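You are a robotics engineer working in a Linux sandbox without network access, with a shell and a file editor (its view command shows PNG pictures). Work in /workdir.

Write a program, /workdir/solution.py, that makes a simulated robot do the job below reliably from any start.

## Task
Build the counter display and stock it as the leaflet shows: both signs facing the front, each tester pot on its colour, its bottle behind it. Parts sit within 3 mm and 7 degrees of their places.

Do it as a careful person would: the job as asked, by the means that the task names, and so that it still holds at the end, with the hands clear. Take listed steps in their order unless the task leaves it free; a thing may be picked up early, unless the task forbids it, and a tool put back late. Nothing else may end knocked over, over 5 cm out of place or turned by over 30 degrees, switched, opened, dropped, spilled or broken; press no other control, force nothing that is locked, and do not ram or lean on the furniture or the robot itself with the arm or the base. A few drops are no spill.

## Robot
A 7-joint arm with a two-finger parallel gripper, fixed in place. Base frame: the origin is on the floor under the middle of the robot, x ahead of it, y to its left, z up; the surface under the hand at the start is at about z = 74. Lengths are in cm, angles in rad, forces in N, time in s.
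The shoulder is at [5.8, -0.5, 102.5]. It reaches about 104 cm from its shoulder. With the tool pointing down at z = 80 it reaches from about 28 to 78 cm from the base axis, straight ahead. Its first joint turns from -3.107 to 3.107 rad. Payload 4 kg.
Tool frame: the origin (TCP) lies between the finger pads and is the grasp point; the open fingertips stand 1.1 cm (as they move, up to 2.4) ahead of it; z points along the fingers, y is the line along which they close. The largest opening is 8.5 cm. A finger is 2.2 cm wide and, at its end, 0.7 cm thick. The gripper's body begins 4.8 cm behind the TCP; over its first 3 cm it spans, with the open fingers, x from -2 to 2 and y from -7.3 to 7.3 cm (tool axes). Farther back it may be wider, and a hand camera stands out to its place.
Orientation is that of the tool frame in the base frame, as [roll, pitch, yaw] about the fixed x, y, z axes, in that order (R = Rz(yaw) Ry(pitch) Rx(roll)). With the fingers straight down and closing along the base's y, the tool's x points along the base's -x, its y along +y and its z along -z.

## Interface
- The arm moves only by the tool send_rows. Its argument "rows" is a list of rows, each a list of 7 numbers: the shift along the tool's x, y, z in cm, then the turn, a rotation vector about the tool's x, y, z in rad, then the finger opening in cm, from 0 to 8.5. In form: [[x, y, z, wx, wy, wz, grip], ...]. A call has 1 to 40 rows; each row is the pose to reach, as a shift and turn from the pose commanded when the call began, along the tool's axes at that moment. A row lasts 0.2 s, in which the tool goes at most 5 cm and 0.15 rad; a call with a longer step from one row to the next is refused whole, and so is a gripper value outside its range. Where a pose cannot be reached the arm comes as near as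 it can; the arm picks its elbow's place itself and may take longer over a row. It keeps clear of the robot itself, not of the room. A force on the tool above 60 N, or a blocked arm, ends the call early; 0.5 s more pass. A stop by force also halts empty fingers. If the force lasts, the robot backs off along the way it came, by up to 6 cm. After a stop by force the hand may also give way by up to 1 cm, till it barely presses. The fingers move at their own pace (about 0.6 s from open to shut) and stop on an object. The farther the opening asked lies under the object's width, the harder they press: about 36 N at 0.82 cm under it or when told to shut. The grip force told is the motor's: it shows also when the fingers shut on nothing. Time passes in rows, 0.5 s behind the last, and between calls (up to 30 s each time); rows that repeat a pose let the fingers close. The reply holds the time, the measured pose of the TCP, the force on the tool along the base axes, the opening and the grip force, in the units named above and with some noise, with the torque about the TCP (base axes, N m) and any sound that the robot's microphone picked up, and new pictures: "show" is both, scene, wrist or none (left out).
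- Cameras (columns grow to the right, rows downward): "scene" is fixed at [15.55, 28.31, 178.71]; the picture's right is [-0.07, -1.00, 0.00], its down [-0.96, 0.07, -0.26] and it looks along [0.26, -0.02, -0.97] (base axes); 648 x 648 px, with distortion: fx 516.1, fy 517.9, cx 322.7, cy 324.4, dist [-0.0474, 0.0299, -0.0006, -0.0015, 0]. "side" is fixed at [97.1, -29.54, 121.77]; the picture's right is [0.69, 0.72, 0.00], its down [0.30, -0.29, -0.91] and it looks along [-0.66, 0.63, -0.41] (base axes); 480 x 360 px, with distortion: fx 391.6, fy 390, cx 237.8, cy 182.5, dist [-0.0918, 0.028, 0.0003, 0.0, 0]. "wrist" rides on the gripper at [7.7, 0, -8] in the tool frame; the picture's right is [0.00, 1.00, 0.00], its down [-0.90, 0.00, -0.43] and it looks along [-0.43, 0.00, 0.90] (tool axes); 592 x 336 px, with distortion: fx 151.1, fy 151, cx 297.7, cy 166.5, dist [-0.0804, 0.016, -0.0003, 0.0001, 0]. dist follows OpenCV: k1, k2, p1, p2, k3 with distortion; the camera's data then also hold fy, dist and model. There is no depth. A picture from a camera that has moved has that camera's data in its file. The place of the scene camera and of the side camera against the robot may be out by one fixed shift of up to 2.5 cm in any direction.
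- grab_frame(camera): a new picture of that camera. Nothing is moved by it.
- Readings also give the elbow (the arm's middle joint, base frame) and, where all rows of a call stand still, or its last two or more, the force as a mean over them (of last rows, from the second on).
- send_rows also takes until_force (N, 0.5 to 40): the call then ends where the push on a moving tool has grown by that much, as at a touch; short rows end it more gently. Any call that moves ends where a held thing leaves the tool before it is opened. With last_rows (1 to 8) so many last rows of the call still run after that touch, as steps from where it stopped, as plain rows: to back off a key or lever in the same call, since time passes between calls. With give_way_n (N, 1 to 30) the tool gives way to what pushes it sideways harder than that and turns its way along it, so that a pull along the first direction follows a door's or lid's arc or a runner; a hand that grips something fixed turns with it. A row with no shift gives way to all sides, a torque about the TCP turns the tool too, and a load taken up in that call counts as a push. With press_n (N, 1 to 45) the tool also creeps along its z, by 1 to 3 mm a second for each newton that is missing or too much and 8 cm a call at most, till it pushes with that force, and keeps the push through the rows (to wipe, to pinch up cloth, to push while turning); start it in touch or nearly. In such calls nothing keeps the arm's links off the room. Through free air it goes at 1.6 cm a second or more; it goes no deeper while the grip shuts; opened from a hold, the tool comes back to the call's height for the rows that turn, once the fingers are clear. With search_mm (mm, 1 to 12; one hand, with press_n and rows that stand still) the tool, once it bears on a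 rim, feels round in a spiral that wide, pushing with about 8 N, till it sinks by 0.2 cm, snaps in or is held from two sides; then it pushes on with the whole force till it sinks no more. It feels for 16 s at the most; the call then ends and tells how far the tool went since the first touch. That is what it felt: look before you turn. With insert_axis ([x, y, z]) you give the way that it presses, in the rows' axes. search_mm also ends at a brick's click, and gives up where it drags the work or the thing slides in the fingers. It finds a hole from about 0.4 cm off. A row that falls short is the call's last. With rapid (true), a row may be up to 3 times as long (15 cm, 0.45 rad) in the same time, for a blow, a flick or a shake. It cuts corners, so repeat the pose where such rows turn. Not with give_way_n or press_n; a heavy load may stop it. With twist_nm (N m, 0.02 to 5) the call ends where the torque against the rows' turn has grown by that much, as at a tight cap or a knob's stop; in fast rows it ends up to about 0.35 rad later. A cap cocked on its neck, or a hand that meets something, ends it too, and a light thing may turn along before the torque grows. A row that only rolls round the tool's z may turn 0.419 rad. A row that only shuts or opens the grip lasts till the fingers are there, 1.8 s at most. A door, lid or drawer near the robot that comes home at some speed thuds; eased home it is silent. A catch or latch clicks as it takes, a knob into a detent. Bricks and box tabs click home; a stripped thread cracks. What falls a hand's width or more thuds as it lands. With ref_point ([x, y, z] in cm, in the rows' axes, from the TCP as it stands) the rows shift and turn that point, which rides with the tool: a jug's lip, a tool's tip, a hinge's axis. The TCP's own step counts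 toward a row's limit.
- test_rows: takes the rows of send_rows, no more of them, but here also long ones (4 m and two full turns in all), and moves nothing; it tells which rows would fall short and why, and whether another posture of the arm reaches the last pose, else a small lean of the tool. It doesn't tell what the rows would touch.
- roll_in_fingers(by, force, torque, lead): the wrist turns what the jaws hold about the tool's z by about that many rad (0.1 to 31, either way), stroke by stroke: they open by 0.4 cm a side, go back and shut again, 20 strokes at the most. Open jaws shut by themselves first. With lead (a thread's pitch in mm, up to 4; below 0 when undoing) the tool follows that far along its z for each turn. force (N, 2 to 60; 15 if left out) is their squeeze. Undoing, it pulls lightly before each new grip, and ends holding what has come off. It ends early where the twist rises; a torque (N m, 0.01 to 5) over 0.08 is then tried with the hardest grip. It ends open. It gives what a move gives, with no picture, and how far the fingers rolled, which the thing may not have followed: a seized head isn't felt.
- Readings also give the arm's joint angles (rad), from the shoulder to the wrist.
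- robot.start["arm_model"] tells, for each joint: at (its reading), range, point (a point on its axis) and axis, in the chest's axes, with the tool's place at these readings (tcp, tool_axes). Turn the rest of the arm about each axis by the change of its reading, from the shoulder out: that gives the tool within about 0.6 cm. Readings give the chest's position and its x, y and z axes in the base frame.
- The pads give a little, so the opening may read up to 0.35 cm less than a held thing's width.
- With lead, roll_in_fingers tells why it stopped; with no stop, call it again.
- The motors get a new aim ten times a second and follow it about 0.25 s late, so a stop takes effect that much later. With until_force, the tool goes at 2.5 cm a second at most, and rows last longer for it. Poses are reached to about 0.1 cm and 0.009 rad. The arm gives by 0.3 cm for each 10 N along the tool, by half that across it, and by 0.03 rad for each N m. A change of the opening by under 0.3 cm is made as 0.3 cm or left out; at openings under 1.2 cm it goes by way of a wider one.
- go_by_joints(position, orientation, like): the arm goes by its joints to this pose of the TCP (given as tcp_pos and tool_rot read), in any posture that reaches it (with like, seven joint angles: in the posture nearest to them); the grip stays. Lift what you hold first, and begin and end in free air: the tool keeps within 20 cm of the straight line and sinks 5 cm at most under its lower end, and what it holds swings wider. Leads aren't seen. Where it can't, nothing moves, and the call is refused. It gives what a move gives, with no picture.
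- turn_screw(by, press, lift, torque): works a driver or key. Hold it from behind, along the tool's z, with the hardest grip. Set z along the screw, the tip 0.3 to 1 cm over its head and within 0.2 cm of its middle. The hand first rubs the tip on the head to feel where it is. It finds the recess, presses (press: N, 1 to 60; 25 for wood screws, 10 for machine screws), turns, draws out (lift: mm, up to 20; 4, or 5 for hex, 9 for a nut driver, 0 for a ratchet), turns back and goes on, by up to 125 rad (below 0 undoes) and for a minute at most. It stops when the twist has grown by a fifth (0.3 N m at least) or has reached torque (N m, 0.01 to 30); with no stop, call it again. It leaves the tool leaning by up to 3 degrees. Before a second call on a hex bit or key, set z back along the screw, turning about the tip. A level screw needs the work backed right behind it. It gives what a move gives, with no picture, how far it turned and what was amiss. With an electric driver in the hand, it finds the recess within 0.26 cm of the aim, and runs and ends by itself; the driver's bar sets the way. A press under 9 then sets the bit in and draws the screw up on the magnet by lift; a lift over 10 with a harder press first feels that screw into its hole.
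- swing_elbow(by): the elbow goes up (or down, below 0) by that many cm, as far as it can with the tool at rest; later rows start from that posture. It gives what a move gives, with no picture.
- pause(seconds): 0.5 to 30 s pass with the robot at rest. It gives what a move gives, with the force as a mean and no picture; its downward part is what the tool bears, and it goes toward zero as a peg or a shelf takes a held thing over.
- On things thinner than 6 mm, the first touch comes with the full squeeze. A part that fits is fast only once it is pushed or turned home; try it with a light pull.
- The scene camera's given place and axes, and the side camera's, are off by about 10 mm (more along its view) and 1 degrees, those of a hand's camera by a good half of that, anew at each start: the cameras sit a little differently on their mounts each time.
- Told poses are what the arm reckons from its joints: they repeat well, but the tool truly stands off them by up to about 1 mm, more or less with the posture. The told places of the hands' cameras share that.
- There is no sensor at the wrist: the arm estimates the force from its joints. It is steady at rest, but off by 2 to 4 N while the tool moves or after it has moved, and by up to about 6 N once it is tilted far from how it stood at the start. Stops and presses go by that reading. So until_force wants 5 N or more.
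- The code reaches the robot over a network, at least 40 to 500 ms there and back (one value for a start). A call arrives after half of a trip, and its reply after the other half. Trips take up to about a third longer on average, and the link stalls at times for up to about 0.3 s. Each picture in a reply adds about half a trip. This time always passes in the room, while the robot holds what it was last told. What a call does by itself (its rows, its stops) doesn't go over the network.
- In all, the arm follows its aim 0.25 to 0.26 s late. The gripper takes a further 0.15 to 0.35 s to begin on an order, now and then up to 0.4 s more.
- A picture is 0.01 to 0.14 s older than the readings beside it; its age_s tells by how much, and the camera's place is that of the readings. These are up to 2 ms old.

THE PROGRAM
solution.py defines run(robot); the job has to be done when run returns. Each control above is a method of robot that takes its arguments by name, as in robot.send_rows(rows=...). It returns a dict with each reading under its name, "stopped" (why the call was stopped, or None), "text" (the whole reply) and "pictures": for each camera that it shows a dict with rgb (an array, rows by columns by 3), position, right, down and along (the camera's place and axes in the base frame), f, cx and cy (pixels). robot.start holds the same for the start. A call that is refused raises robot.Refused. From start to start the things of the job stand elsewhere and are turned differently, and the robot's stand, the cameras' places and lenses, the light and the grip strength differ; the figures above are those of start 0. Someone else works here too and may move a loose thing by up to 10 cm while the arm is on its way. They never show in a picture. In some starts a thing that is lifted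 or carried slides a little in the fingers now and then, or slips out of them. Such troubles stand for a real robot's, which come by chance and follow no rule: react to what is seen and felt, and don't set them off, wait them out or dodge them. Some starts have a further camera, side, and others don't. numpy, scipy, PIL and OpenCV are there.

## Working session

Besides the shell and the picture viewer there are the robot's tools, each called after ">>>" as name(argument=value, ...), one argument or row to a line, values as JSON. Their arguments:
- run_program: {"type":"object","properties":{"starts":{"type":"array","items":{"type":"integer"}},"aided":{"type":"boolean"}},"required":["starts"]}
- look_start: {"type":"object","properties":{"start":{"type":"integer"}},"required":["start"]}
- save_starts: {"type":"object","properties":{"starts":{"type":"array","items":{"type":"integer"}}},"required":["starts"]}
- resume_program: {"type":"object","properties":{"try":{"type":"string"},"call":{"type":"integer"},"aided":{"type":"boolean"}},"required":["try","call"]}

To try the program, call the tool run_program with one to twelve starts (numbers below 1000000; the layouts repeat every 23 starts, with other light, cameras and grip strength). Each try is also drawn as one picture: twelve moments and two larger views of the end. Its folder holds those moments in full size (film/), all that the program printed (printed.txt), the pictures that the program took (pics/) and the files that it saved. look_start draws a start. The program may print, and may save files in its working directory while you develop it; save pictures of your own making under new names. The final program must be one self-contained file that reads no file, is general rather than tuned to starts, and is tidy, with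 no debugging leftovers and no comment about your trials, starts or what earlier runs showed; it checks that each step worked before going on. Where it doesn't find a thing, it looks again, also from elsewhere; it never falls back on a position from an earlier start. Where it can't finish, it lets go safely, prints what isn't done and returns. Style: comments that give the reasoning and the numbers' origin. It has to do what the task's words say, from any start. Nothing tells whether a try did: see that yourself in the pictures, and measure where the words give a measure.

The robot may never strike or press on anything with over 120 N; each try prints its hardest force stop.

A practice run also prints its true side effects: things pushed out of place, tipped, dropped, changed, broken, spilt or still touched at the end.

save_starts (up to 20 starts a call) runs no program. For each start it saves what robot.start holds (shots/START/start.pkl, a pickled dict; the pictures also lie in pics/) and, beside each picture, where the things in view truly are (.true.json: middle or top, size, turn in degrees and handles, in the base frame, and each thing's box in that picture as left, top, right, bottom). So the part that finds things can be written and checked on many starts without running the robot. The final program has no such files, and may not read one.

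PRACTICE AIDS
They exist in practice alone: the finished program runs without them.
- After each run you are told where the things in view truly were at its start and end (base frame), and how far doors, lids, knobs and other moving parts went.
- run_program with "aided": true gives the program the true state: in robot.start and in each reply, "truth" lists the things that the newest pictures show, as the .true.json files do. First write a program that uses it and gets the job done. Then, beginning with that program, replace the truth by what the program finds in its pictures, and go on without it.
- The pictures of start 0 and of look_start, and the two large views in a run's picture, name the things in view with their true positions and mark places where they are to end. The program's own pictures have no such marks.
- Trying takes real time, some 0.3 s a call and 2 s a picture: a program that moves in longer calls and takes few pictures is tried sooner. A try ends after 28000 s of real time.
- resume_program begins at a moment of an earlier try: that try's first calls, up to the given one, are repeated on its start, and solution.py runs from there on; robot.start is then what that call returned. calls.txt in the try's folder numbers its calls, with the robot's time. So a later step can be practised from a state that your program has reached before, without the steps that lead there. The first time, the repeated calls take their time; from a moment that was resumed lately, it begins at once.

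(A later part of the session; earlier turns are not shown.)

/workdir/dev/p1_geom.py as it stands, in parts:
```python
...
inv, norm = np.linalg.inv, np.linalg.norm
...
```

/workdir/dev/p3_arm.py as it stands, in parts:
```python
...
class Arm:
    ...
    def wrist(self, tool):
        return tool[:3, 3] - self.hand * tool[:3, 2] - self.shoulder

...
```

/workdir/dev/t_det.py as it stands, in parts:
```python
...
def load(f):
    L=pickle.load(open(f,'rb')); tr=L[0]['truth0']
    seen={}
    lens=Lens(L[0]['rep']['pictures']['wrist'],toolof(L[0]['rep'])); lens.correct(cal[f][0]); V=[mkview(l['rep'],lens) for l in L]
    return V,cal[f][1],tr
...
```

>>> run_program(
  starts=[150,151,152,153,154,155,156,157,158,159],
)

```text
start 150: the program ran to its end; ended at 764 s after 209 calls; force stops 0; side effects: none; picture: runs/033_start150/film.png
truly, at the start (base frame, cm): display base middle [51.7, 32.7, 74.9], turned -44.0 degrees; display side middle [21.8, 52.0, 77.8], turned -41.0 degrees; display side middle [16.8, 46.4, 77.8], turned -41.0 degrees; display step middle [30.8, 49.4, 75.1], turned 49.0 degrees; header board middle [20.5, 58.5, 80.9], turned 49.0 degrees; front sign middle [29.4, 60.6, 76.0], turned 49.0 degrees; tester pot middle [61.9, 11.7, 76.0], turned -49.0 degrees; tester bottle middle [76.5, 13.8, 78.0], turned -49.0 degrees; tester pot middle [76.9, 24.1, 76.0], turned -133.0 degrees; tester bottle middle [62.4, 1.6, 78.0], turned -49.0 degrees; tester pot middle [57.2, 7.7, 76.0], turned -49.0 degrees; tester bottle middle [81.2, 17.9, 78.0], turned -49.0 degrees; tester pot middle [66.6, 15.8, 76.0], turned -49.0 degrees; tester bottle middle [67.1, 5.7, 78.0], turned -49.0 degrees; tester pot middle [71.3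, 19.9, 76.0], turned -49.0 degrees; tester bottle middle [71.8, 9.8, 78.0], turned -49.0 degrees
truly, at the end (base frame, cm): display base middle [51.6, 32.8, 74.9], turned -44.0 degrees; display side middle [45.4, 44.7, 78.0], turned -44.0 degrees; display side middle [63.9, 27.0, 78.0], turned -44.0 degrees; display step middle [54.6, 35.9, 81.0], turned -44.0 degrees; header board middle [55.9, 37.1, 87.0], turned -44.0 degrees; front sign middle [47.2, 28.2, 76.4], turned -44.0 degrees; tester pot middle [42.9, 37.6, 76.6], turned 105.0 degrees; tester bottle middle [47.0, 41.9, 84.5], turned -89.0 degrees; tester pot middle [46.4, 34.2, 76.6], turned -114.0 degrees; tester bottle middle [50.6, 38.6, 84.5], turned -78.0 degrees; tester pot middle [49.9, 30.9, 76.6], turned -81.0 degrees; tester bottle middle [54.1, 35.2, 84.5], turned -2.0 degrees; tester pot middle [53.3, 27.5, 76.6], turned 168.0 degrees; tester bottle middle [57.4, 31.9, 84.5], turned 167.0 degrees; tester pot middle [56.8, 24.2, 76.6], turned -75.0 degrees; tester bottle middle [61.0, 28.5, 84.5], turned -131.0 degrees

start 151: the program ran to its end; ended at 815 s after 214 calls; force stops 0; side effects: none; picture: runs/033_start151/film.png
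truly, at the start (base frame, cm): display base middle [38.9, 43.3, 74.9], turned -147.0 degrees; display side middle [12.7, 64.3, 77.8], turned -45.0 degrees; display side middle [7.4, 59.0, 77.8], turned -45.0 degrees; display step middle [21.6, 61.2, 75.1], turned 45.0 degrees; header board middle [11.8, 70.9, 80.9], turned 45.0 degrees; front sign middle [20.9, 72.5, 76.0], turned 45.0 degrees; tester pot middle [52.0, 21.2, 76.0], turned -43.0 degrees; tester bottle middle [66.3, 24.8, 78.0], turned -43.0 degrees; tester pot middle [64.7, 34.8, 76.0], turned -43.0 degrees; tester bottle middle [53.6, 11.2, 78.0], turned -43.0 degrees; tester pot middle [47.7, 16.7, 76.0], turned -43.0 degrees; tester bottle middle [71.1, 31.0, 78.0], turned 2.0 degrees; tester pot middle [56.2, 25.8, 76.0], turned -43.0 degrees; tester bottle middle [57.8, 15.8, 78.0], turned -43.0 degrees; tester pot middle [60.3, 31.2, 76.0], turned 132.0 degrees; tester bottle middle [62.0, 20.3, 78.0], turned -43.0 degrees
truly, at the end (base frame, cm): display base middle [38.9, 43.3, 74.9], turned -147.0 degrees; display side middle [52.0, 46.7, 78.0], turned 33.0 degrees; display side middle [30.5, 32.7, 78.0], turned -147.0 degrees; display step middle [41.3, 39.7, 81.0], turned -147.0 degrees; header board middle [42.3, 38.2, 87.0], turned -147.0 degrees; front sign middle [35.4, 48.5, 76.4], turned -147.0 degrees; tester pot middle [45.5, 50.8, 76.6], turned 5.0 degrees; tester bottle middle [48.8, 45.7, 84.5], turned 51.0 degrees; tester pot middle [41.5, 48.1, 76.6], turned -129.0 degrees; tester bottle middle [44.8, 43.1, 84.5], turned -179.0 degrees; tester pot middle [37.5, 45.4, 76.6], turned -138.0 degrees; tester bottle middle [40.9, 40.4, 84.5], turned -130.0 degrees; tester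 pot middle [33.5, 42.8, 76.6], turned -136.0 degrees; tester bottle middle [36.7, 37.8, 84.5], turned -175.0 degrees; tester pot middle [29.4, 40.2, 76.6], turned -132.0 degrees; tester bottle middle [32.7, 35.1, 84.5], turned 85.0 degrees

start 152: the program ran to its end; ended at 712 s after 201 calls; force stops 0; side effects: none; picture: runs/033_start152/film.png
truly, at the start (base frame, cm): display base middle [52.2, 34.7, 74.9], turned 152.0 degrees; display side middle [26.9, 57.3, 77.8], turned -45.0 degrees; display side middle [21.6, 52.0, 77.8], turned -45.0 degrees; display step middle [35.7, 54.1, 75.1], turned 45.0 degrees; header board middle [26.0, 63.8, 80.9], turned 45.0 degrees; front sign middle [35.0, 65.4, 76.0], turned 45.0 degrees; tester pot middle [66.0, 15.4, 76.0], turned -45.0 degrees; tester bottle middle [80.4, 18.6, 78.0], turned -45.0 degrees; tester pot middle [79.1, 28.6, 76.0], turned -45.0 degrees; tester bottle middle [67.3, 5.4, 78.0], turned -45.0 degrees; tester pot middle [61.6, 9.5, 76.0], turned -134.0 degrees; tester bottle middle [84.8, 22.9, 78.0], turned -45.0 degrees; tester pot middle [71.4, 19.6, 76.0], turned 161.0 degrees; tester bottle middle [71.6, 9.8, 78.0], turned -45.0 degrees; tester pot middle [74.7, 24.2, 76.0], turned -45.0 degrees; tester bottle middle [76.0, 14.2, 78.0], turned -45.0 degrees
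truly, at the end (base frame, cm): display base middle [52.2, 34.7, 74.9], turned 152.0 degrees; display side middle [61.4, 24.8, 78.0], turned 152.0 degrees; display side middle [38.9, 37.0, 78.0], turned 152.0 degrees; display step middle [50.2, 30.9, 81.0], turned 152.0 degrees; header board middle [49.3, 29.3, 87.0], turned 152.0 degrees; front sign middle [55.2, 40.2, 76.4], turned 152.0 degrees; tester pot middle [61.9, 32.4, 76.6], turned 169.0 degrees; tester bottle middle [59.1, 27.2, 84.5], turned -132.0 degrees; tester pot middle [57.6, 34.7, 76.6], turned 166.0 degrees; tester bottle middle [54.9, 29.5, 84.5], turned 2.0 degrees; tester pot middle [53.4, 36.9, 76.6], turned 5.0 degrees; tester bottle middle [50.6, 31.7, 84.5], turned -149.0 degrees; tester pot middle [49.2, 39.3, 76.6], turned 16.0 degrees; tester bottle middle [46.4, 34.0, 84.5], turned 126.0 degrees; tester pot middle [45.0, 41.6, 76.6], turned 170.0 degrees; tester bottle middle [42.1, 36.3, 84.5], turned -114.0 degrees

start 153: the program ran to its end; ended at 815 s after 199 calls; force stops 0; side effects: none; picture: runs/033_start153/film.png
truly, at the start (base frame, cm): display base middle [41.7, 28.1, 74.9], turned -126.0 degrees; display side middle [15.6, 52.6, 77.8], turned -43.0 degrees; display side middle [10.5, 47.1, 77.8], turned -43.0 degrees; display step middle [24.6, 49.8, 75.1], turned 47.0 degrees; header board middle [14.5, 59.1, 80.9], turned 47.0 degrees; front sign middle [23.4, 61.0, 76.0], turned 47.0 degrees; tester pot middle [54.9, 13.0, 76.0], turned -44.0 degrees; tester bottle middle [69.3, 16.3, 78.0], turned -44.0 degrees; tester pot middle [67.8, 26.3, 76.0], turned -44.0 degrees; tester bottle middle [56.3, 3.0, 78.0], turned -44.0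 degrees; tester pot middle [50.6, 8.5, 76.0], turned -44.0 degrees; tester bottle middle [73.6, 20.8, 78.0], turned -44.0 degrees; tester pot middle [57.8, 18.6, 76.0], turned -32.0 degrees; tester bottle middle [60.6, 7.4, 78.0], turned -44.0 degrees; tester pot middle [63.5, 21.9, 76.0], turned -44.0 degrees; tester bottle middle [64.9, 11.9, 78.0], turned -44.0 degrees
truly, at the end (base frame, cm): display base middle [41.6, 28.0, 74.9], turned -126.0 degrees; display side middle [52.7, 35.9, 78.0], turned 54.0 degrees; display side middle [37.7, 15.1, 78.0], turned -126.0 degrees; display step middle [45.2, 25.5, 81.0], turned -126.0 degrees; header board middle [46.6, 24.4, 87.0], turned -126.0 degrees; front sign middle [36.5, 31.7, 76.4], turned -126.0 degrees; tester pot middle [45.1, 37.4, 76.6], turned -153.0 degrees; tester bottle middle [50.2, 33.9, 84.5], turned 69.0 degrees; tester pot middle [42.3, 33.4, 76.6], turned -112.0 degrees; tester bottle middle [47.3, 30.0, 84.5], turned -151.0 degrees; tester pot middle [39.6, 29.5, 76.6], turned 120.0 degrees; tester bottle middle [44.4, 26.1, 84.5], turned -21.0 degrees; tester pot middle [36.7, 25.7, 76.6], turned 9.0 degrees; tester bottle middle [41.6, 22.2, 84.5], turned 75.0 degrees; tester pot middle [33.9, 21.8, 76.6], turned 44.0 degrees; tester bottle middle [38.9, 18.3, 84.5], turned 119.0 degrees

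start 154: the program ran to its end; ended at 708 s after 210 calls; force stops 0; side effects: none; picture: runs/033_start154/film.png
truly, at the start (base frame, cm): display base middle [52.8, 33.9, 74.9], turned 14.0 degrees; display side middle [26.9, 56.5, 77.8], turned -40.0 degrees; display side middle [22.0, 50.8, 77.8], turned -40.0 degrees; display step middle [35.9, 54.1, 75.1], turned 50.0 degrees; header board middle [25.4, 63.0, 80.9], turned 50.0 degrees; front sign middle [34.3, 65.3, 76.0], turned 50.0 degrees; tester pot middle [66.3, 15.2, 76.0], turned -47.0 degrees; tester bottle middle [80.9, 17.8, 78.0], turned -47.0 degrees; tester pot middle [80.0, 27.8, 76.0], turned -47.0 degrees; tester bottle middle [67.2, 5.1, 78.0], turned -47.0 degrees; tester pot middle [61.8, 11.0, 76.0], turned -47.0 degrees; tester bottle middle [85.4, 22.0, 78.0], turned -47.0 degrees; tester pot middle [70.9, 18.3, 76.0], turned -139.0 degrees; tester bottle middle [71.8, 9.3, 78.0], turned -47.0 degrees; tester pot middle [75.5, 23.6, 76.0], turned -47.0 degrees; tester bottle middle [76.3, 13.6, 78.0], turned -47.0 degrees
truly, at the end (base frame, cm): display base middle [52.8, 33.9, 74.9], turned 14.0 degrees; display side middle [39.4, 35.0, 78.0], turned 14.0 degrees; display side middle [64.2, 41.3, 78.0], turned -166.0 degrees; display step middle [51.8, 38.2, 81.0], turned 14.0 degrees; header board middle [51.3, 40.0, 87.0], turned 14.0 degrees; front sign middle [54.4, 27.8, 76.4], turned 14.0 degrees; tester pot middle [44.2, 29.1, 76.6], turned -2.0 degrees; tester bottle middle [42.7, 35.0, 84.5], turned -15.0 degrees; tester pot middle [48.9, 30.2, 76.6], turned 28.0 degrees; tester bottle middle [47.4, 36.1, 84.5], turned 0.0 degrees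; tester pot middle [53.5, 31.5, 76.6], turned -88.0 degrees; tester bottle middle [52.1, 37.4, 84.5], turned 71.0 degrees; tester pot middle [58.1, 32.6, 76.6], turned -59.0 degrees; tester bottle middle [56.7, 38.5, 84.5], turned -16.0 degrees; tester pot middle [62.9, 33.8, 76.6], turned 136.0 degrees; tester bottle middle [61.3, 39.6, 84.5], turned 120.0 degrees

start 155: the program ran to its end; ended at 813 s after 203 calls; force stops 0; side effects: none; picture: runs/033_start155/film.png
truly, at the start (base frame, cm): display base middle [45.6, 35.4, 74.9], turned -162.0 degrees; display side middle [19.8, 57.3, 77.8], turned -45.0 degrees; display side middle [14.5, 52.0, 77.8], turned -45.0 degrees; display step middle [28.6, 54.1, 75.1], turned 45.0 degrees; header board middle [18.9, 63.8, 80.9], turned 45.0 degrees; front sign middle [27.9, 65.4, 76.0], turned 45.0 degrees; tester pot middle [58.6, 16.2, 76.0], turned -46.0 degrees; tester bottle middle [73.1, 18.9, 78.0], turned -46.0 degrees; tester pot middle [72.1, 29.0, 76.0], turned -46.0 degrees; tester bottle middle [59.6, 6.1, 78.0], turned -46.0 degrees; tester pot middle [54.1, 11.9, 76.0], turned -46.0 degrees; tester bottle middle [77.6, 23.2, 78.0], turned -46.0 degrees; tester pot middle [63.1, 20.5, 76.0], turned -46.0 degrees; tester bottle middle [64.1, 10.4, 78.0], turned -46.0 degrees; tester pot middle [68.5, 22.9, 76.0], turned 157.0 degrees; tester bottle middle [68.6, 14.7, 78.0], turned -46.0 degrees
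truly, at the end (base frame, cm): display base middle [45.6, 35.4, 74.9], turned -162.0 degrees; display side middle [59.1, 35.4, 78.0], turned 18.0 degrees; display side middle [34.8, 27.4, 78.0], turned -162.0 degrees; display step middle [47.0, 31.4, 81.0], turned -162.0 degrees; header board middle [47.6, 29.7, 87.0], turned -162.0 degrees; front sign middle [43.6, 41.4, 76.4], turned -162.0 degrees; tester pot middle [53.9, 40.9, 76.6], turned -176.0 degrees; tester bottle middle [55.8, 35.3, 84.5], turned 16.0 degrees; tester pot middle [49.3, 39.4, 76.6], turned -149.0 degrees; tester bottle middle [51.3, 33.8, 84.5], turned 4.0 degrees; tester pot middle [44.8, 37.9, 76.6], turned 170.0 degrees; tester bottle middle [46.7, 32.3, 84.5], turned -87.0 degrees; tester pot middle [40.2, 36.5, 76.6], turned 63.0 degrees; tester bottle middle [42.1, 30.9, 84.5], turned 22.0 degrees; tester pot middle [35.7, 34.9, 76.6], turned 45.0 degrees; tester bottle middle [37.6, 29.3, 84.5], turned 79.0 degrees

start 156: the program ran to its end; ended at 791 s after 213 calls; force stops 0; side effects: none; picture: runs/033_start156/film.png
truly, at the start (base frame, cm): display base middle [51.9, 28.5, 74.9], turned 37.0 degrees; display side middle [26.5, 50.0, 77.8], turned -45.0 degrees; display side middle [21.1, 44.7, 77.8], turned -45.0 degrees; display step middle [35.3, 46.8, 75.1], turned 45.0 degrees; header board middle [25.6, 56.6, 80.9], turned 45.0 degrees; front sign middle [34.7, 58.1, 76.0], turned 45.0 degrees; tester pot middle [65.7, 7.8, 76.0], turned -55.0 degrees; tester bottle middle [80.0, 12.5, 78.0], turned -45.0 degrees; tester pot middle [78.7, 22.6, 76.0], turned -45.0 degrees; tester bottle middle [67.0, -0.7, 78.0], turned -45.0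 degrees; tester pot middle [61.3, 4.9, 76.0], turned -45.0 degrees; tester bottle middle [84.4, 16.9, 78.0], turned -45.0 degrees; tester pot middle [70.0, 13.7, 76.0], turned -45.0 degrees; tester bottle middle [71.3, 3.7, 78.0], turned -45.0 degrees; tester pot middle [74.3, 18.1, 76.0], turned -45.0 degrees; tester bottle middle [75.7, 8.1, 78.0], turned -45.0 degrees
truly, at the end (base frame, cm): display base middle [51.7, 28.1, 74.9], turned 36.0 degrees; display side middle [38.8, 24.2, 78.0], turned 36.0 degrees; display side middle [59.6, 39.1, 78.0], turned -144.0 degrees; display step middle [49.2, 31.6, 81.0], turned 36.0 degrees; header board middle [48.1, 33.0, 87.0], turned 36.0 degrees; front sign middle [55.4, 23.0, 76.4], turned 36.0 degrees; tester pot middle [45.5, 20.4, 76.6], turned -140.0 degrees; tester bottle middle [42.0, 25.2, 84.5], turned 22.0 degrees; tester pot middle [49.4, 23.2, 76.6], turned 67.0 degrees; tester bottle middle [45.8, 28.1, 84.5], turned 5.0 degrees; tester pot middle [53.2, 26.1, 76.6], turned 11.0 degrees; tester bottle middle [49.8, 30.9, 84.5], turned 112.0 degrees; tester pot middle [57.1, 28.9, 76.6], turned 68.0 degrees; tester bottle middle [53.7, 33.6, 84.5], turned -125.0 degrees; tester pot middle [61.0, 31.7, 76.6], turned -37.0 degrees; tester bottle middle [57.6, 36.5, 84.5], turned 142.0 degrees

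start 157: the program ran to its end; ended at 630 s after 196 calls; force stops 0; side effects: none; picture: runs/033_start157/film.png
truly, at the start (base frame, cm): display base middle [51.1, 32.7, 74.9], turned 41.0 degrees; display side middle [26.9, 50.2, 77.8], turned -45.0 degrees; display side middle [21.6, 44.9, 77.8], turned -45.0 degrees; display step middle [35.7, 47.0, 75.1], turned 45.0 degrees; header board middle [26.0, 56.8, 80.9], turned 45.0 degrees; front sign middle [35.0, 58.3, 76.0], turned 45.0 degrees; tester pot middle [65.1, 8.9, 76.0], turned -45.0 degrees; tester bottle middle [79.5, 12.0, 78.0], turned -45.0 degrees; tester pot middle [78.2, 22.0, 76.0], turned -45.0 degrees; tester bottle middle [66.3, -1.1, 78.0], turned -45.0 degrees; tester pot middle [58.9, 5.3, 76.0], turned -58.0 degrees; tester bottle middle [83.9, 16.4, 78.0], turned -45.0 degrees; tester pot middle [69.4, 13.3, 76.0], turned -45.0 degrees; tester bottle middle [70.7, 3.2, 78.0], turned -45.0 degrees; tester pot middle [73.8, 17.7, 76.0], turned -45.0 degrees; tester bottle middle [75.1, 7.6, 78.0], turned -45.0 degrees
truly, at the end (base frame, cm): display base middle [51.2, 32.8, 74.9], turned 41.0 degrees; display side middle [58.0, 44.4, 78.0], turned -139.0 degrees; display side middle [38.7, 27.6, 78.0], turned -139.0 degrees; display step middle [48.4, 36.0, 81.0], turned 41.0 degrees; header board middle [47.2, 37.4, 87.0], turned 41.0 degrees; front sign middle [55.4, 28.0, 76.4], turned 41.0 degrees; tester pot middle [45.7, 24.5, 76.6], turned 28.0 degrees; tester bottle middle [41.7, 29.0, 84.5], turned 27.0 degrees; tester pot middle [49.3, 27.7, 76.6], turned 54.0 degrees; tester bottle middle [45.3, 32.2, 84.5], turned 11.0 degrees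; tester pot middle [52.8, 30.9, 76.6], turned -85.0 degrees; tester bottle middle [49.0, 35.3, 84.5], turned 117.0 degrees; tester pot middle [56.6, 34.0, 76.6], turned 73.0 degrees; tester bottle middle [52.6, 38.4, 84.5], turned -119.0 degrees; tester pot middle [60.1, 37.0, 76.6], turned -16.0 degrees; tester bottle middle [56.3, 41.6, 84.5], turned 27.0 degrees

start 158: the program ran to its end; ended at 838 s after 234 calls; force stops 0; side effects: none; picture: runs/033_start158/film.png
truly, at the start (base frame, cm): display base middle [43.2, 40.1, 74.9], turned 30.0 degrees; display side middle [23.3, 60.8, 77.8], turned -45.0 degrees; display side middle [18.0, 55.5, 77.8], turned -45.0 degrees; display step middle [32.2, 57.6, 75.1], turned 45.0 degrees; header board middle [22.4, 67.4, 80.9], turned 45.0 degrees; front sign middle [31.5, 68.9, 76.0], turned 45.0 degrees; tester pot middle [61.3, 19.5, 76.0], turned -47.0 degrees; tester bottle middle [75.9, 22.2, 78.0], turned -47.0 degrees; tester pot middle [74.9, 32.3, 76.0], turned -47.0 degrees; tester bottle middle [62.3, 9.4, 78.0], turned -47.0 degrees; tester pot middle [56.8, 15.3, 76.0], turned -47.0 degrees; tester bottle middle [80.4, 26.4, 78.0], turned -47.0 degrees; tester pot middle [65.9, 23.8, 76.0], turned -47.0 degrees; tester bottle middle [66.8, 13.7, 78.0], turned -47.0 degrees; tester pot middle [70.4, 28.0, 76.0], turned -47.0 degrees; tester bottle middle [71.3, 17.9, 78.0], turned -47.0 degrees
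truly, at the end (base frame, cm): display base middle [43.3, 40.1, 74.9], turned 30.0 degrees; display side middle [52.2, 50.3, 78.0], turned -150.0 degrees; display side middle [30.0, 37.4, 78.0], turned -150.0 degrees; display step middle [41.1, 43.9, 81.0], turned 30.0 degrees; header board middle [40.2, 45.5, 87.0], turned 30.0 degrees; front sign middle [46.5, 34.7, 76.4], turned 30.0 degrees; tester pot middle [36.3, 33.0, 76.6], turned -166.0 degrees; tester bottle middle [33.2, 38.3, 84.5], turned -17.0 degrees; tester pot middle [40.5, 35.4, 76.6], turned 44.0 degrees; tester bottle middle [37.5, 40.7, 84.5], turned -117.0 degrees; tester pot middle [44.6, 37.9, 76.6], turned -55.0 degrees; tester bottle middle [41.5, 43.2, 84.5], turned 108.0 degrees; tester pot middle [48.8, 40.3, 76.6], turned -132.0 degrees; tester bottle middle [45.7, 45.5, 84.5], turned -178.0 degrees; tester pot middle [52.9, 42.8, 76.6], turned 167.0 degrees; tester bottle middle [49.8, 48.0, 84.5], turned -147.0 degrees

start 159: the program ran to its end; ended at 758 s after 203 calls; force stops 0; side effects: none; picture: runs/033_start159/film.png
truly, at the start (base frame, cm): display base middle [49.4, 26.8, 74.9], turned -56.0 degrees; display side middle [23.3, 46.7, 77.8], turned -45.0 degrees; display side middle [18.0, 41.4, 77.8], turned -45.0 degrees; display step middle [32.2, 43.5, 75.1], turned 45.0 degrees; header board middle [22.4, 53.2, 80.9], turned 45.0 degrees; front sign middle [31.5, 54.8, 76.0], turned 45.0 degrees; tester pot middle [61.5, 5.4, 76.0], turned -45.0 degrees; tester bottle middle [75.9, 8.5, 78.0], turned -45.0 degrees; tester pot middle [74.7, 18.5, 76.0], turned -45.0 degrees; tester bottle middle [62.8, -4.7, 78.0], turned -45.0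 degrees; tester pot middle [57.1, 1.0, 76.0], turned -45.0 degrees; tester bottle middle [80.3, 12.9, 78.0], turned -45.0 degrees; tester pot middle [66.9, 8.0, 76.0], turned 158.0 degrees; tester bottle middle [67.2, -0.3, 78.0], turned -45.0 degrees; tester pot middle [70.3, 14.1, 76.0], turned -45.0 degrees; tester bottle middle [71.6, 4.1, 78.0], turned -45.0 degrees
truly, at the end (base frame, cm): display base middle [49.4, 26.8, 74.9], turned -56.0 degrees; display side middle [45.9, 39.8, 78.0], turned -56.0 degrees; display side middle [60.1, 18.5, 78.0], turned -56.0 degrees; display step middle [53.0, 29.2, 81.0], turned -56.0 degrees; header board middle [54.6, 30.1, 87.0], turned -56.0 degrees; front sign middle [44.2, 23.3, 76.4], turned -56.0 degrees; tester pot middle [41.9, 33.4, 76.6], turned 82.0 degrees; tester bottle middle [46.9, 36.7, 84.5], turned -98.0 degrees; tester pot middle [44.5, 29.3, 76.6], turned -26.0 degrees; tester bottle middle [49.6, 32.8, 84.5], turned -24.0 degrees; tester pot middle [47.2, 25.4, 76.6], turned 132.0 degrees; tester bottle middle [52.3, 28.7, 84.5], turned 19.0 degrees; tester pot middle [49.9, 21.4, 76.6], turned 30.0 degrees; tester bottle middle [55.0, 24.7, 84.5], turned -83.0 degrees; tester pot middle [52.6, 17.4, 76.6], turned -99.0 degrees; tester bottle middle [57.6, 20.6, 84.5], turned 69.0 degrees
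```

```bash
cd /workdir/dev; ls ../runs/033_start150 ../runs/033_start150/film | head -40; cat ../runs/033_start15*/printed.txt; for s in 150 151 152 153 154 155 156 157 158 159; do echo $s $(ls ../runs/033_start$s/pics/*wrist.png | wc -l); done
cat > /tmp/m2.py <<'EOF'
import numpy as np
from scipy.optimize import least_squares
# base(x,y,yaw); side,side,step,header,sign; then pot,bottle x5 (x,y)
R={
150:([51.6,32.8,-44],[45.4,44.7,63.9,27.0,54.6,35.9,55.9,37.1,47.2,28.2,42.9,37.6,47.0,41.9,46.4,34.2,50.6,38.6,49.9,30.9,54.1,35.2,53.3,27.5,57.4,31.9,56.8,24.2,61.0,28.5]),
151:([38.9,43.3,-147],[52.0,46.7,30.5,32.7,41.3,39.7,42.3,38.2,35.4,48.5,45.5,50.8,48.8,45.7,41.5,48.1,44.8,43.1,37.5,45.4,40.9,40.4,33.5,42.8,36.7,37.8,29.4,40.2,32.7,35.1]),
152:([52.2,34.7,152],[61.4,24.8,38.9,37.0,50.2,30.9,49.3,29.3,55.2,40.2,61.9,32.4,59.1,27.2,57.6,34.7,54.9,29.5,53.4,36.9,50.6,31.7,49.2,39.3,46.4,34.0,45.0,41.6,42.1,36.3]),
153:([41.6,28.0,-126],[52.7,35.9,37.7,15.1,45.2,25.5,46.6,24.4,36.5,31.7,45.1,37.4,50.2,33.9,42.3,33.4,47.3,30.0,39.6,29.5,44.4,26.1,36.7,25.7,41.6,22.2,33.9,21.8,38.9,18.3]),
154:([52.8,33.9,14],[39.4,35.0,64.2,41.3,51.8,38.2,51.3,40.0,54.4,27.8,44.2,29.1,42.7,35.0,48.9,30.2,47.4,36.1,53.5,31.5,52.1,37.4,58.1,32.6,56.7,38.5,62.9,33.8,61.3,39.6]),
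155:([45.6,35.4,-162],[59.1,35.4,34.8,27.4,47.0,31.4,47.6,29.7,43.6,41.4,53.9,40.9,55.8,35.3,49.3,39.4,51.3,33.8,44.8,37.9,46.7,32.3,40.2,36.5,42.1,30.9,35.7,34.9,37.6,29.3]),
156:([51.7,28.1,36],[38.8,24.2,59.6,39.1,49.2,31.6,48.1,33.0,55.4,23.0,45.5,20.4,42.0,25.2,49.4,23.2,45.8,28.1,53.2,26.1,49.8,30.9,57.1,28.9,53.7,33.6,61.0,31.7,57.6,36.5]),
157:([51.2,32.8,41],[58.0,44.4,38.7,27.6,48.4,36.0,47.2,37.4,55.4,28.0,45.7,24.5,41.7,29.0,49.3,27.7,45.3,32.2,52.8,30.9,49.0,35.3,56.6,34.0,52.6,38.4,60.1,37.0,56.3,41.6]),
158:([43.3,40.1,30],[52.2,50.3,30.0,37.4,41.1,43.9,40.2,45.5,46.5,34.7,36.3,33.0,33.2,38.3,40.5,35.4,37.5,40.7,44.6,37.9,41.5,43.2,48.8,40.3,45.7,45.5,52.9,42.8,49.8,48.0]),
159:([49.4,26.8,-56],[45.9,39.8,60.1,18.5,53.0,29.2,54.6,30.1,44.2,23.3,41.9,33.4,46.9,36.7,44.5,29.3,49.6,32.8,47.2,25.4,52.3,28.7,49.9,21.4,55.0,24.7,52.6,17.4,57.6,20.6]),
}
for s,(b,p) in R.items():
    p=np.array(p).reshape(-1,2)-b[:2]
    def off(a):
        c,n=np.cos(a),np.sin(a); q=p@np.array([[c,-n],[n,c]])
        want=[(12.8*np.sign(q[0,0]),4.3),(12.8*np.sign(q[1,0]),4.3),(0,4.3),(0,6.1),(0,-6.3)]+[(4.8*k,y) for k in range(-2,3) for y in (-2.6,3.4)]
        return np.linalg.norm(q-want,axis=1)
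    a=min(np.radians(b[2]+np.linspace(-.5,.5,21)),key=lambda a:(off(a)**2).sum())  # yaw is told to whole degrees
    print(s,'worst mm %.1f'%(10*off(a).max()),'part',off(a).argmax(),'(with rounded yaw %.1f)'%(10*off(np.radians(b[2])).max()))
EOF
python3 /tmp/m2.py
python3 - <<'EOF'
import cv2,glob,numpy as np
T=[]
for s in range(150,160):
    f=sorted(glob.glob(f'/workdir/runs/033_start{s}/pics/*wrist.png'))[-3]
    im=cv2.imread(f)[::-1,::-1][100:336,150:442]; im=cv2.resize(im,None,fx=1.35,fy=1.35,interpolation=cv2.INTER_CUBIC).copy()
    cv2.putText(im,str(s),(5,20),0,0.7,(0,0,255),2); T.append(im)
T+= [T[0]*0]*2
cv2.imwrite('/tmp/a.png',np.vstack([np.hstack(T[i:i+4]) for i in (0,4,8)]))
EOF
```

```text
../runs/033_start150:
calls.txt
film
film.png
pics
printed.txt
solution.py

../runs/033_start150/film:
00_0s.png
01_35s.png
02_92s.png
03_120s.png
04_154s.png
05_199s.png
06_252s.png
07_317s.png
08_397s.png
09_498s.png
10_621s.png
11_764s.png
150 95
151 94
152 94
153 94
154 95
155 95
156 101
157 101
158 123
159 94
150 worst mm 1.5 part 14 (with rounded yaw 1.5)
151 worst mm 1.5 part 10 (with rounded yaw 1.6)
152 worst mm 1.2 part 8 (with rounded yaw 1.3)
153 worst mm 2.6 part 6 (with rounded yaw 2.5)
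154 worst mm 2.4 part 10 (with rounded yaw 2.4)
155 worst mm 2.4 part 12 (with rounded yaw 2.2)
156 worst mm 1.2 part 12 (with rounded yaw 1.5)
157 worst mm 1.5 part 13 (with rounded yaw 1.5)
158 worst mm 1.8 part 10 (with rounded yaw 1.9)
159 worst mm 1.5 part 3 (with rounded yaw 1.8)
```

View /tmp/a.png

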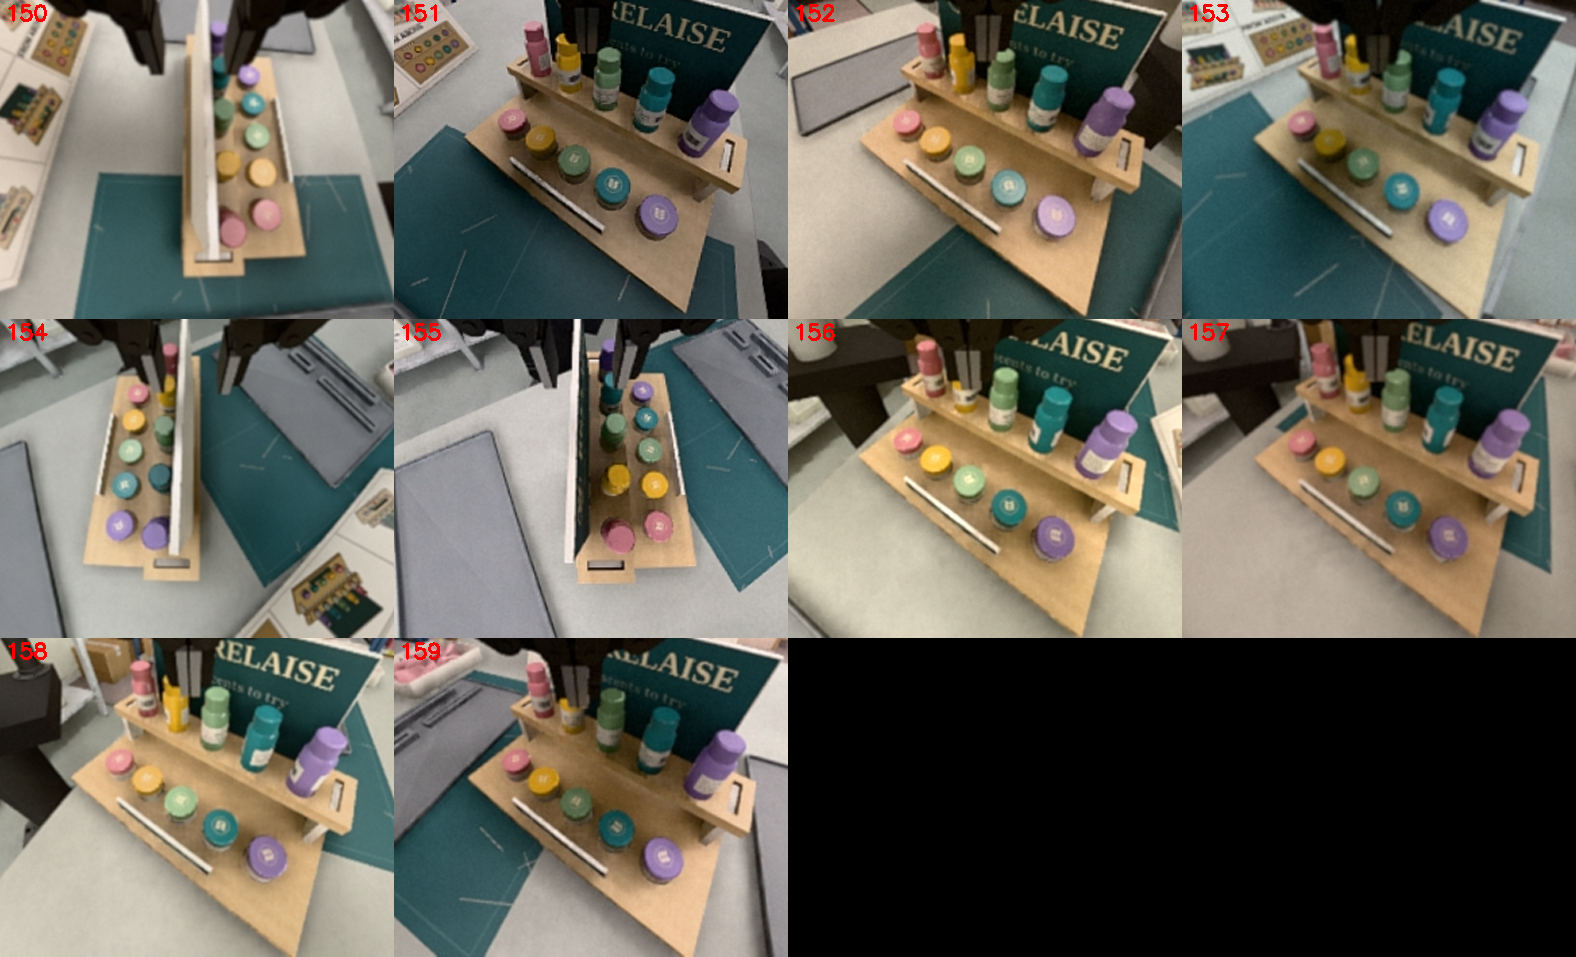

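```bash
cd /workdir/runs; sed -n '1,6p;40,52p' 033_start158/calls.txt | cut -c1-260; ls 033_start158/pics | head -8; cat ../dev/t_pics.py; cat 033_start158/pics/$(ls 033_start158/pics | grep json | sed -n 30p) | head -c 900
```

```text
1 5.8 s send_rows
2 9.6 s send_rows
3 13.8 s send_rows
4 19.5 s send_rows
5 23.6 s send_rows
6 28.9 s send_rows
40 165.0 s send_rows
41 167.6 s send_rows
42 169.5 s send_rows
43 172.9 s send_rows
44 175.5 s send_rows
45 181.2 s send_rows
46 183.0 s send_rows
47 185.2 s send_rows
48 187.4 s send_rows
49 191.8 s send_rows
50 196.7 s send_rows
51 198.3 s send_rows
52 201.4 s send_rows
000_scene.json
000_scene.png
000_side.json
000_side.png
000_wrist.json
000_wrist.png
001_wrist.json
001_wrist.png
import sys,cv2,numpy as np
run=sys.argv[1]; idx=[int(x) for x in sys.argv[2].split(',')]; n=int(sys.argv[3]) if len(sys.argv)>3 else 3; f=float(sys.argv[4]) if len(sys.argv)>4 else 1.0
crop=[int(x) for x in sys.argv[5].split(',')] if len(sys.argv)>5 else None
ims=[]
for i in idx:
    im=cv2.imread(f'/workdir/runs/{run}/pics/{i:03d}_wrist.png')
    if crop: im=im[crop[1]:crop[3],crop[0]:crop[2]]
    im=cv2.resize(im,None,fx=f,fy=f,interpolation=cv2.INTER_CUBIC); cv2.putText(im,str(i),(5,20),0,.7,(0,0,255),2); ims.append(im)
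while len(ims)%n: ims.append(0*ims[0])
cv2.imwrite('/tmp/a.png',np.vstack([np.hstack(ims[k:k+n]) for k in range(0,len(ims),n)]))
{"position": [26.0, 72.58, 101.74], "right": [0.699, -0.714, 0.0416], "down": [-0.6922, -0.6608, 0.2901], "along": [-0.1797, -0.2316, -0.9561], "f": 151.1, "cx": 297.7, "cy": 166.5, "fy": 151.0, "dist": [-0.0804, 0.016, -0.0003, 0.0001, 0], "model": "radial", "age_s": 0.03}
```

View /workdir/runs/033_start158/film.png

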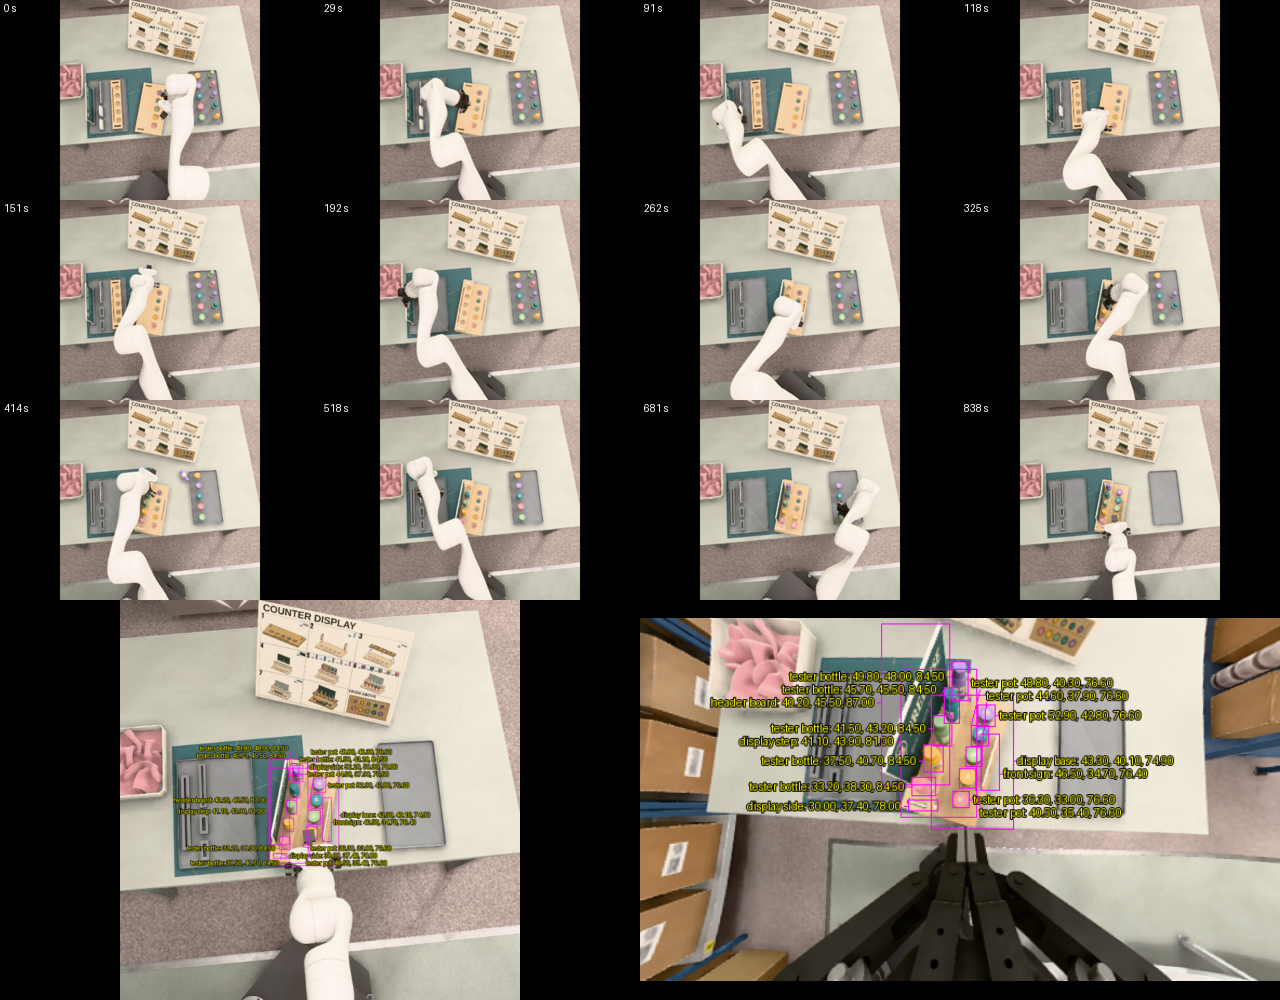

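```bash
cd /workdir/dev; python3 t_pics.py 033_start158 53,54,55,56,57,58,59,60,61,62,63,64,66,68,70,72,74,76,78,80 4 0.62; cp /tmp/a.png /tmp/b.png; python3 - <<'EOF'
import json,glob,numpy as np
for s in (156,157):
    print(s,[ (int(f[-14:-11]), *[int(round(v)) for v in json.load(open(f))['position']]) for f in sorted(glob.glob(f'/workdir/runs/033_start{s}/pics/*wrist.json'))[33:100]])
EOF
```

```text
156 [(90, 75, 4, 92), (93, 75, 4, 88), (96, 48, 17, 99), (98, 48, 17, 97), (102, 48, 17, 98), (104, 64, -10, 94), (106, 65, -10, 89), (110, 51, 21, 100), (111, 51, 21, 98), (116, 51, 21, 99), (118, 74, 23, 90), (120, 74, 23, 85), (125, 57, 22, 96), (126, 57, 22, 94), (131, 57, 22, 95), (132, 79, 8, 94), (134, 79, 8, 89), (138, 59, 27, 100), (139, 59, 27, 98), (143, 59, 27, 99), (146, 69, 14, 94), (148, 69, 14, 89), (153, 65, 31, 100), (154, 65, 31, 98), (158, 65, 31, 99), (159, 74, 13, 90), (162, 74, 13, 84), (165, 52, 12, 89), (166, 52, 12, 87), (171, 52, 12, 88), (172, 73, 14, 90), (174, 73, 14, 84), (177, 60, 22, 89), (178, 60, 22, 87), (183, 60, 22, 88), (184, 65, -4, 90), (186, 65, -4, 84), (190, 63, 25, 89), (191, 63, 25, 87), (195, 63, 25, 88), (196, 65, 5, 90), (199, 65, 5, 84), (202, 67, 28, 89), (203, 67, 28, 87), (207, 67, 28, 88), (208, 71, 8, 90), (211, 71, 8, 84), (214, 60, 22, 89), (215, 60, 22, 87), (219, 60, 22, 88), (220, 43, 48, 89), (222, 40, 64, 92), (224, 40, 64, 86), (228, 39, 49, 94), (229, 35, 57, 97), (230, 38, 67, 95), (231, 25, 58, 94), (234, 43, 48, 89), (235, 39, 64, 92), (237, 40, 64, 86), (240, 62, 28, 91), (242, 62, 28, 89), (252, 62, 27, 90), (253, 62, 13, 89), (254, 51, 16, 98), (255, 63, 23, 98), (256, 54, 38, 106)]
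157 [(77, 34, 49, 95), (78, 31, 63, 101), (81, 31, 63, 94), (84, 53, 43, 105), (86, 53, 43, 103), (90, 53, 43, 106), (92, 55, 29, 101), (93, 75, 3, 92), (95, 75, 3, 88), (99, 48, 22, 98), (100, 48, 21, 97), (105, 48, 22, 98), (106, 64, -10, 94), (108, 64, -10, 89), (112, 51, 25, 100), (113, 51, 25, 98), (118, 51, 25, 99), (120, 75, 22, 91), (123, 75, 22, 86), (127, 56, 27, 97), (128, 56, 27, 95), (133, 56, 27, 97), (134, 79, 7, 94), (137, 79, 7, 89), (140, 59, 32, 100), (141, 59, 32, 98), (146, 59, 32, 99), (147, 70, 0, 94), (149, 71, 0, 89), (152, 62, 35, 100), (154, 62, 35, 98), (158, 62, 35, 99), (159, 60, 0, 90), (162, 60, 0, 84), (165, 52, 17, 89), (166, 52, 17, 87), (170, 52, 17, 88), (172, 75, 12, 90), (174, 76, 12, 84), (177, 60, 27, 89), (178, 60, 27, 87), (183, 60, 27, 88), (184, 68, 10, 90), (186, 68, 10, 84), (189, 63, 30, 89), (190, 63, 30, 87), (195, 63, 30, 88), (196, 64, 5, 90), (198, 64, 5, 84), (202, 67, 33, 88), (203, 67, 33, 87), (207, 67, 33, 88), (208, 68, 9, 90), (211, 69, 9, 84), (214, 59, 27, 89), (215, 60, 27, 87), (219, 60, 27, 88), (220, 43, 50, 89), (222, 41, 64, 92), (224, 40, 64, 86), (227, 61, 33, 91), (228, 61, 33, 89), (233, 61, 33, 90), (234, 63, 20, 88), (235, 53, 21, 98), (236, 63, 30, 98), (237, 53, 43, 105)][ WARN:0@0.010] global loadsave.cpp:275 findDecoder imread_('/workdir/runs/033_start158/pics/053_wrist.png'): can't open/read file: check file path/integrity
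Traceback (most recent call last):
  File "/workdir/dev/t_pics.py", line 8, in <module>
    im=cv2.resize(im,None,fx=f,fy=f,interpolation=cv2.INTER_CUBIC); cv2.putText(im,str(i),(5,20),0,.7,(0,0,255),2); ims.append(im)
cv2.error: OpenCV(4.12.0) /io/opencv/modules/imgproc/src/resize.cpp:4208: error: (-215:Assertion failed) !ssize.empty() in function 'resize'
```

View /tmp/b.png

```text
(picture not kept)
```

```bash
cd /workdir/dev; cat > /tmp/sheet.py <<'EOF'
import sys,glob,cv2,numpy as np
out=sys.argv[1]; ims=[]
for spec in sys.argv[2:]:
    s,idx=spec.split(':'); F=sorted(glob.glob(f'/workdir/runs/033_start{s}/pics/*wrist.png'))
    for i in map(int,idx.split(',')):
        im=cv2.resize(cv2.imread(F[i]),None,fx=.62,fy=.62,interpolation=cv2.INTER_AREA); cv2.putText(im,f'{s}/{i}',(5,20),0,.6,(0,0,255),2); ims.append(im)
while len(ims)%4: ims.append(0*ims[0])
cv2.imwrite(out,np.vstack([np.hstack(ims[k:k+4]) for k in range(0,len(ims),4)]))
EOF
python3 /tmp/sheet.py /tmp/b.png 158:53,54,55,56,57,58,59,61,63,64,65,66,68,70,72,74,76,78,80,82
python3 /tmp/sheet.py /tmp/c.png 156:83,84,85,86,87,90,92,96
python3 - <<'EOF'
import json,glob
for s in (157,):
    print(s,[(i,*[int(round(v)) for v in json.load(open(f))['position']]) for i,f in enumerate(sorted(glob.glob(f'/workdir/runs/033_start{s}/pics/*wrist.json'))[:36])])
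EOF
```

```text
157 [(0, 38, -8, 116), (1, 44, 19, 111), (2, 49, 6, 111), (3, 58, 11, 109), (4, 24, 39, 111), (5, 32, 45, 109), (6, 44, 44, 90), (7, 52, 32, 96), (8, 52, 33, 95), (9, 55, 28, 93), (10, 46, 21, 90), (11, 16, 50, 94), (12, 16, 51, 88), (13, 45, 33, 93), (14, 45, 33, 91), (15, 44, 32, 93), (16, 24, 54, 96), (17, 24, 53, 90), (18, 62, 47, 95), (19, 61, 47, 93), (20, 61, 47, 95), (21, 41, 52, 93), (22, 41, 53, 85), (23, 41, 53, 86), (24, 40, 38, 95), (25, 35, 47, 97), (26, 39, 56, 95), (27, 26, 47, 95), (28, 39, 54, 92), (29, 39, 54, 85), (30, 54, 41, 95), (31, 54, 41, 93), (32, 54, 41, 93), (33, 34, 49, 95), (34, 31, 63, 101), (35, 31, 63, 94)]
```

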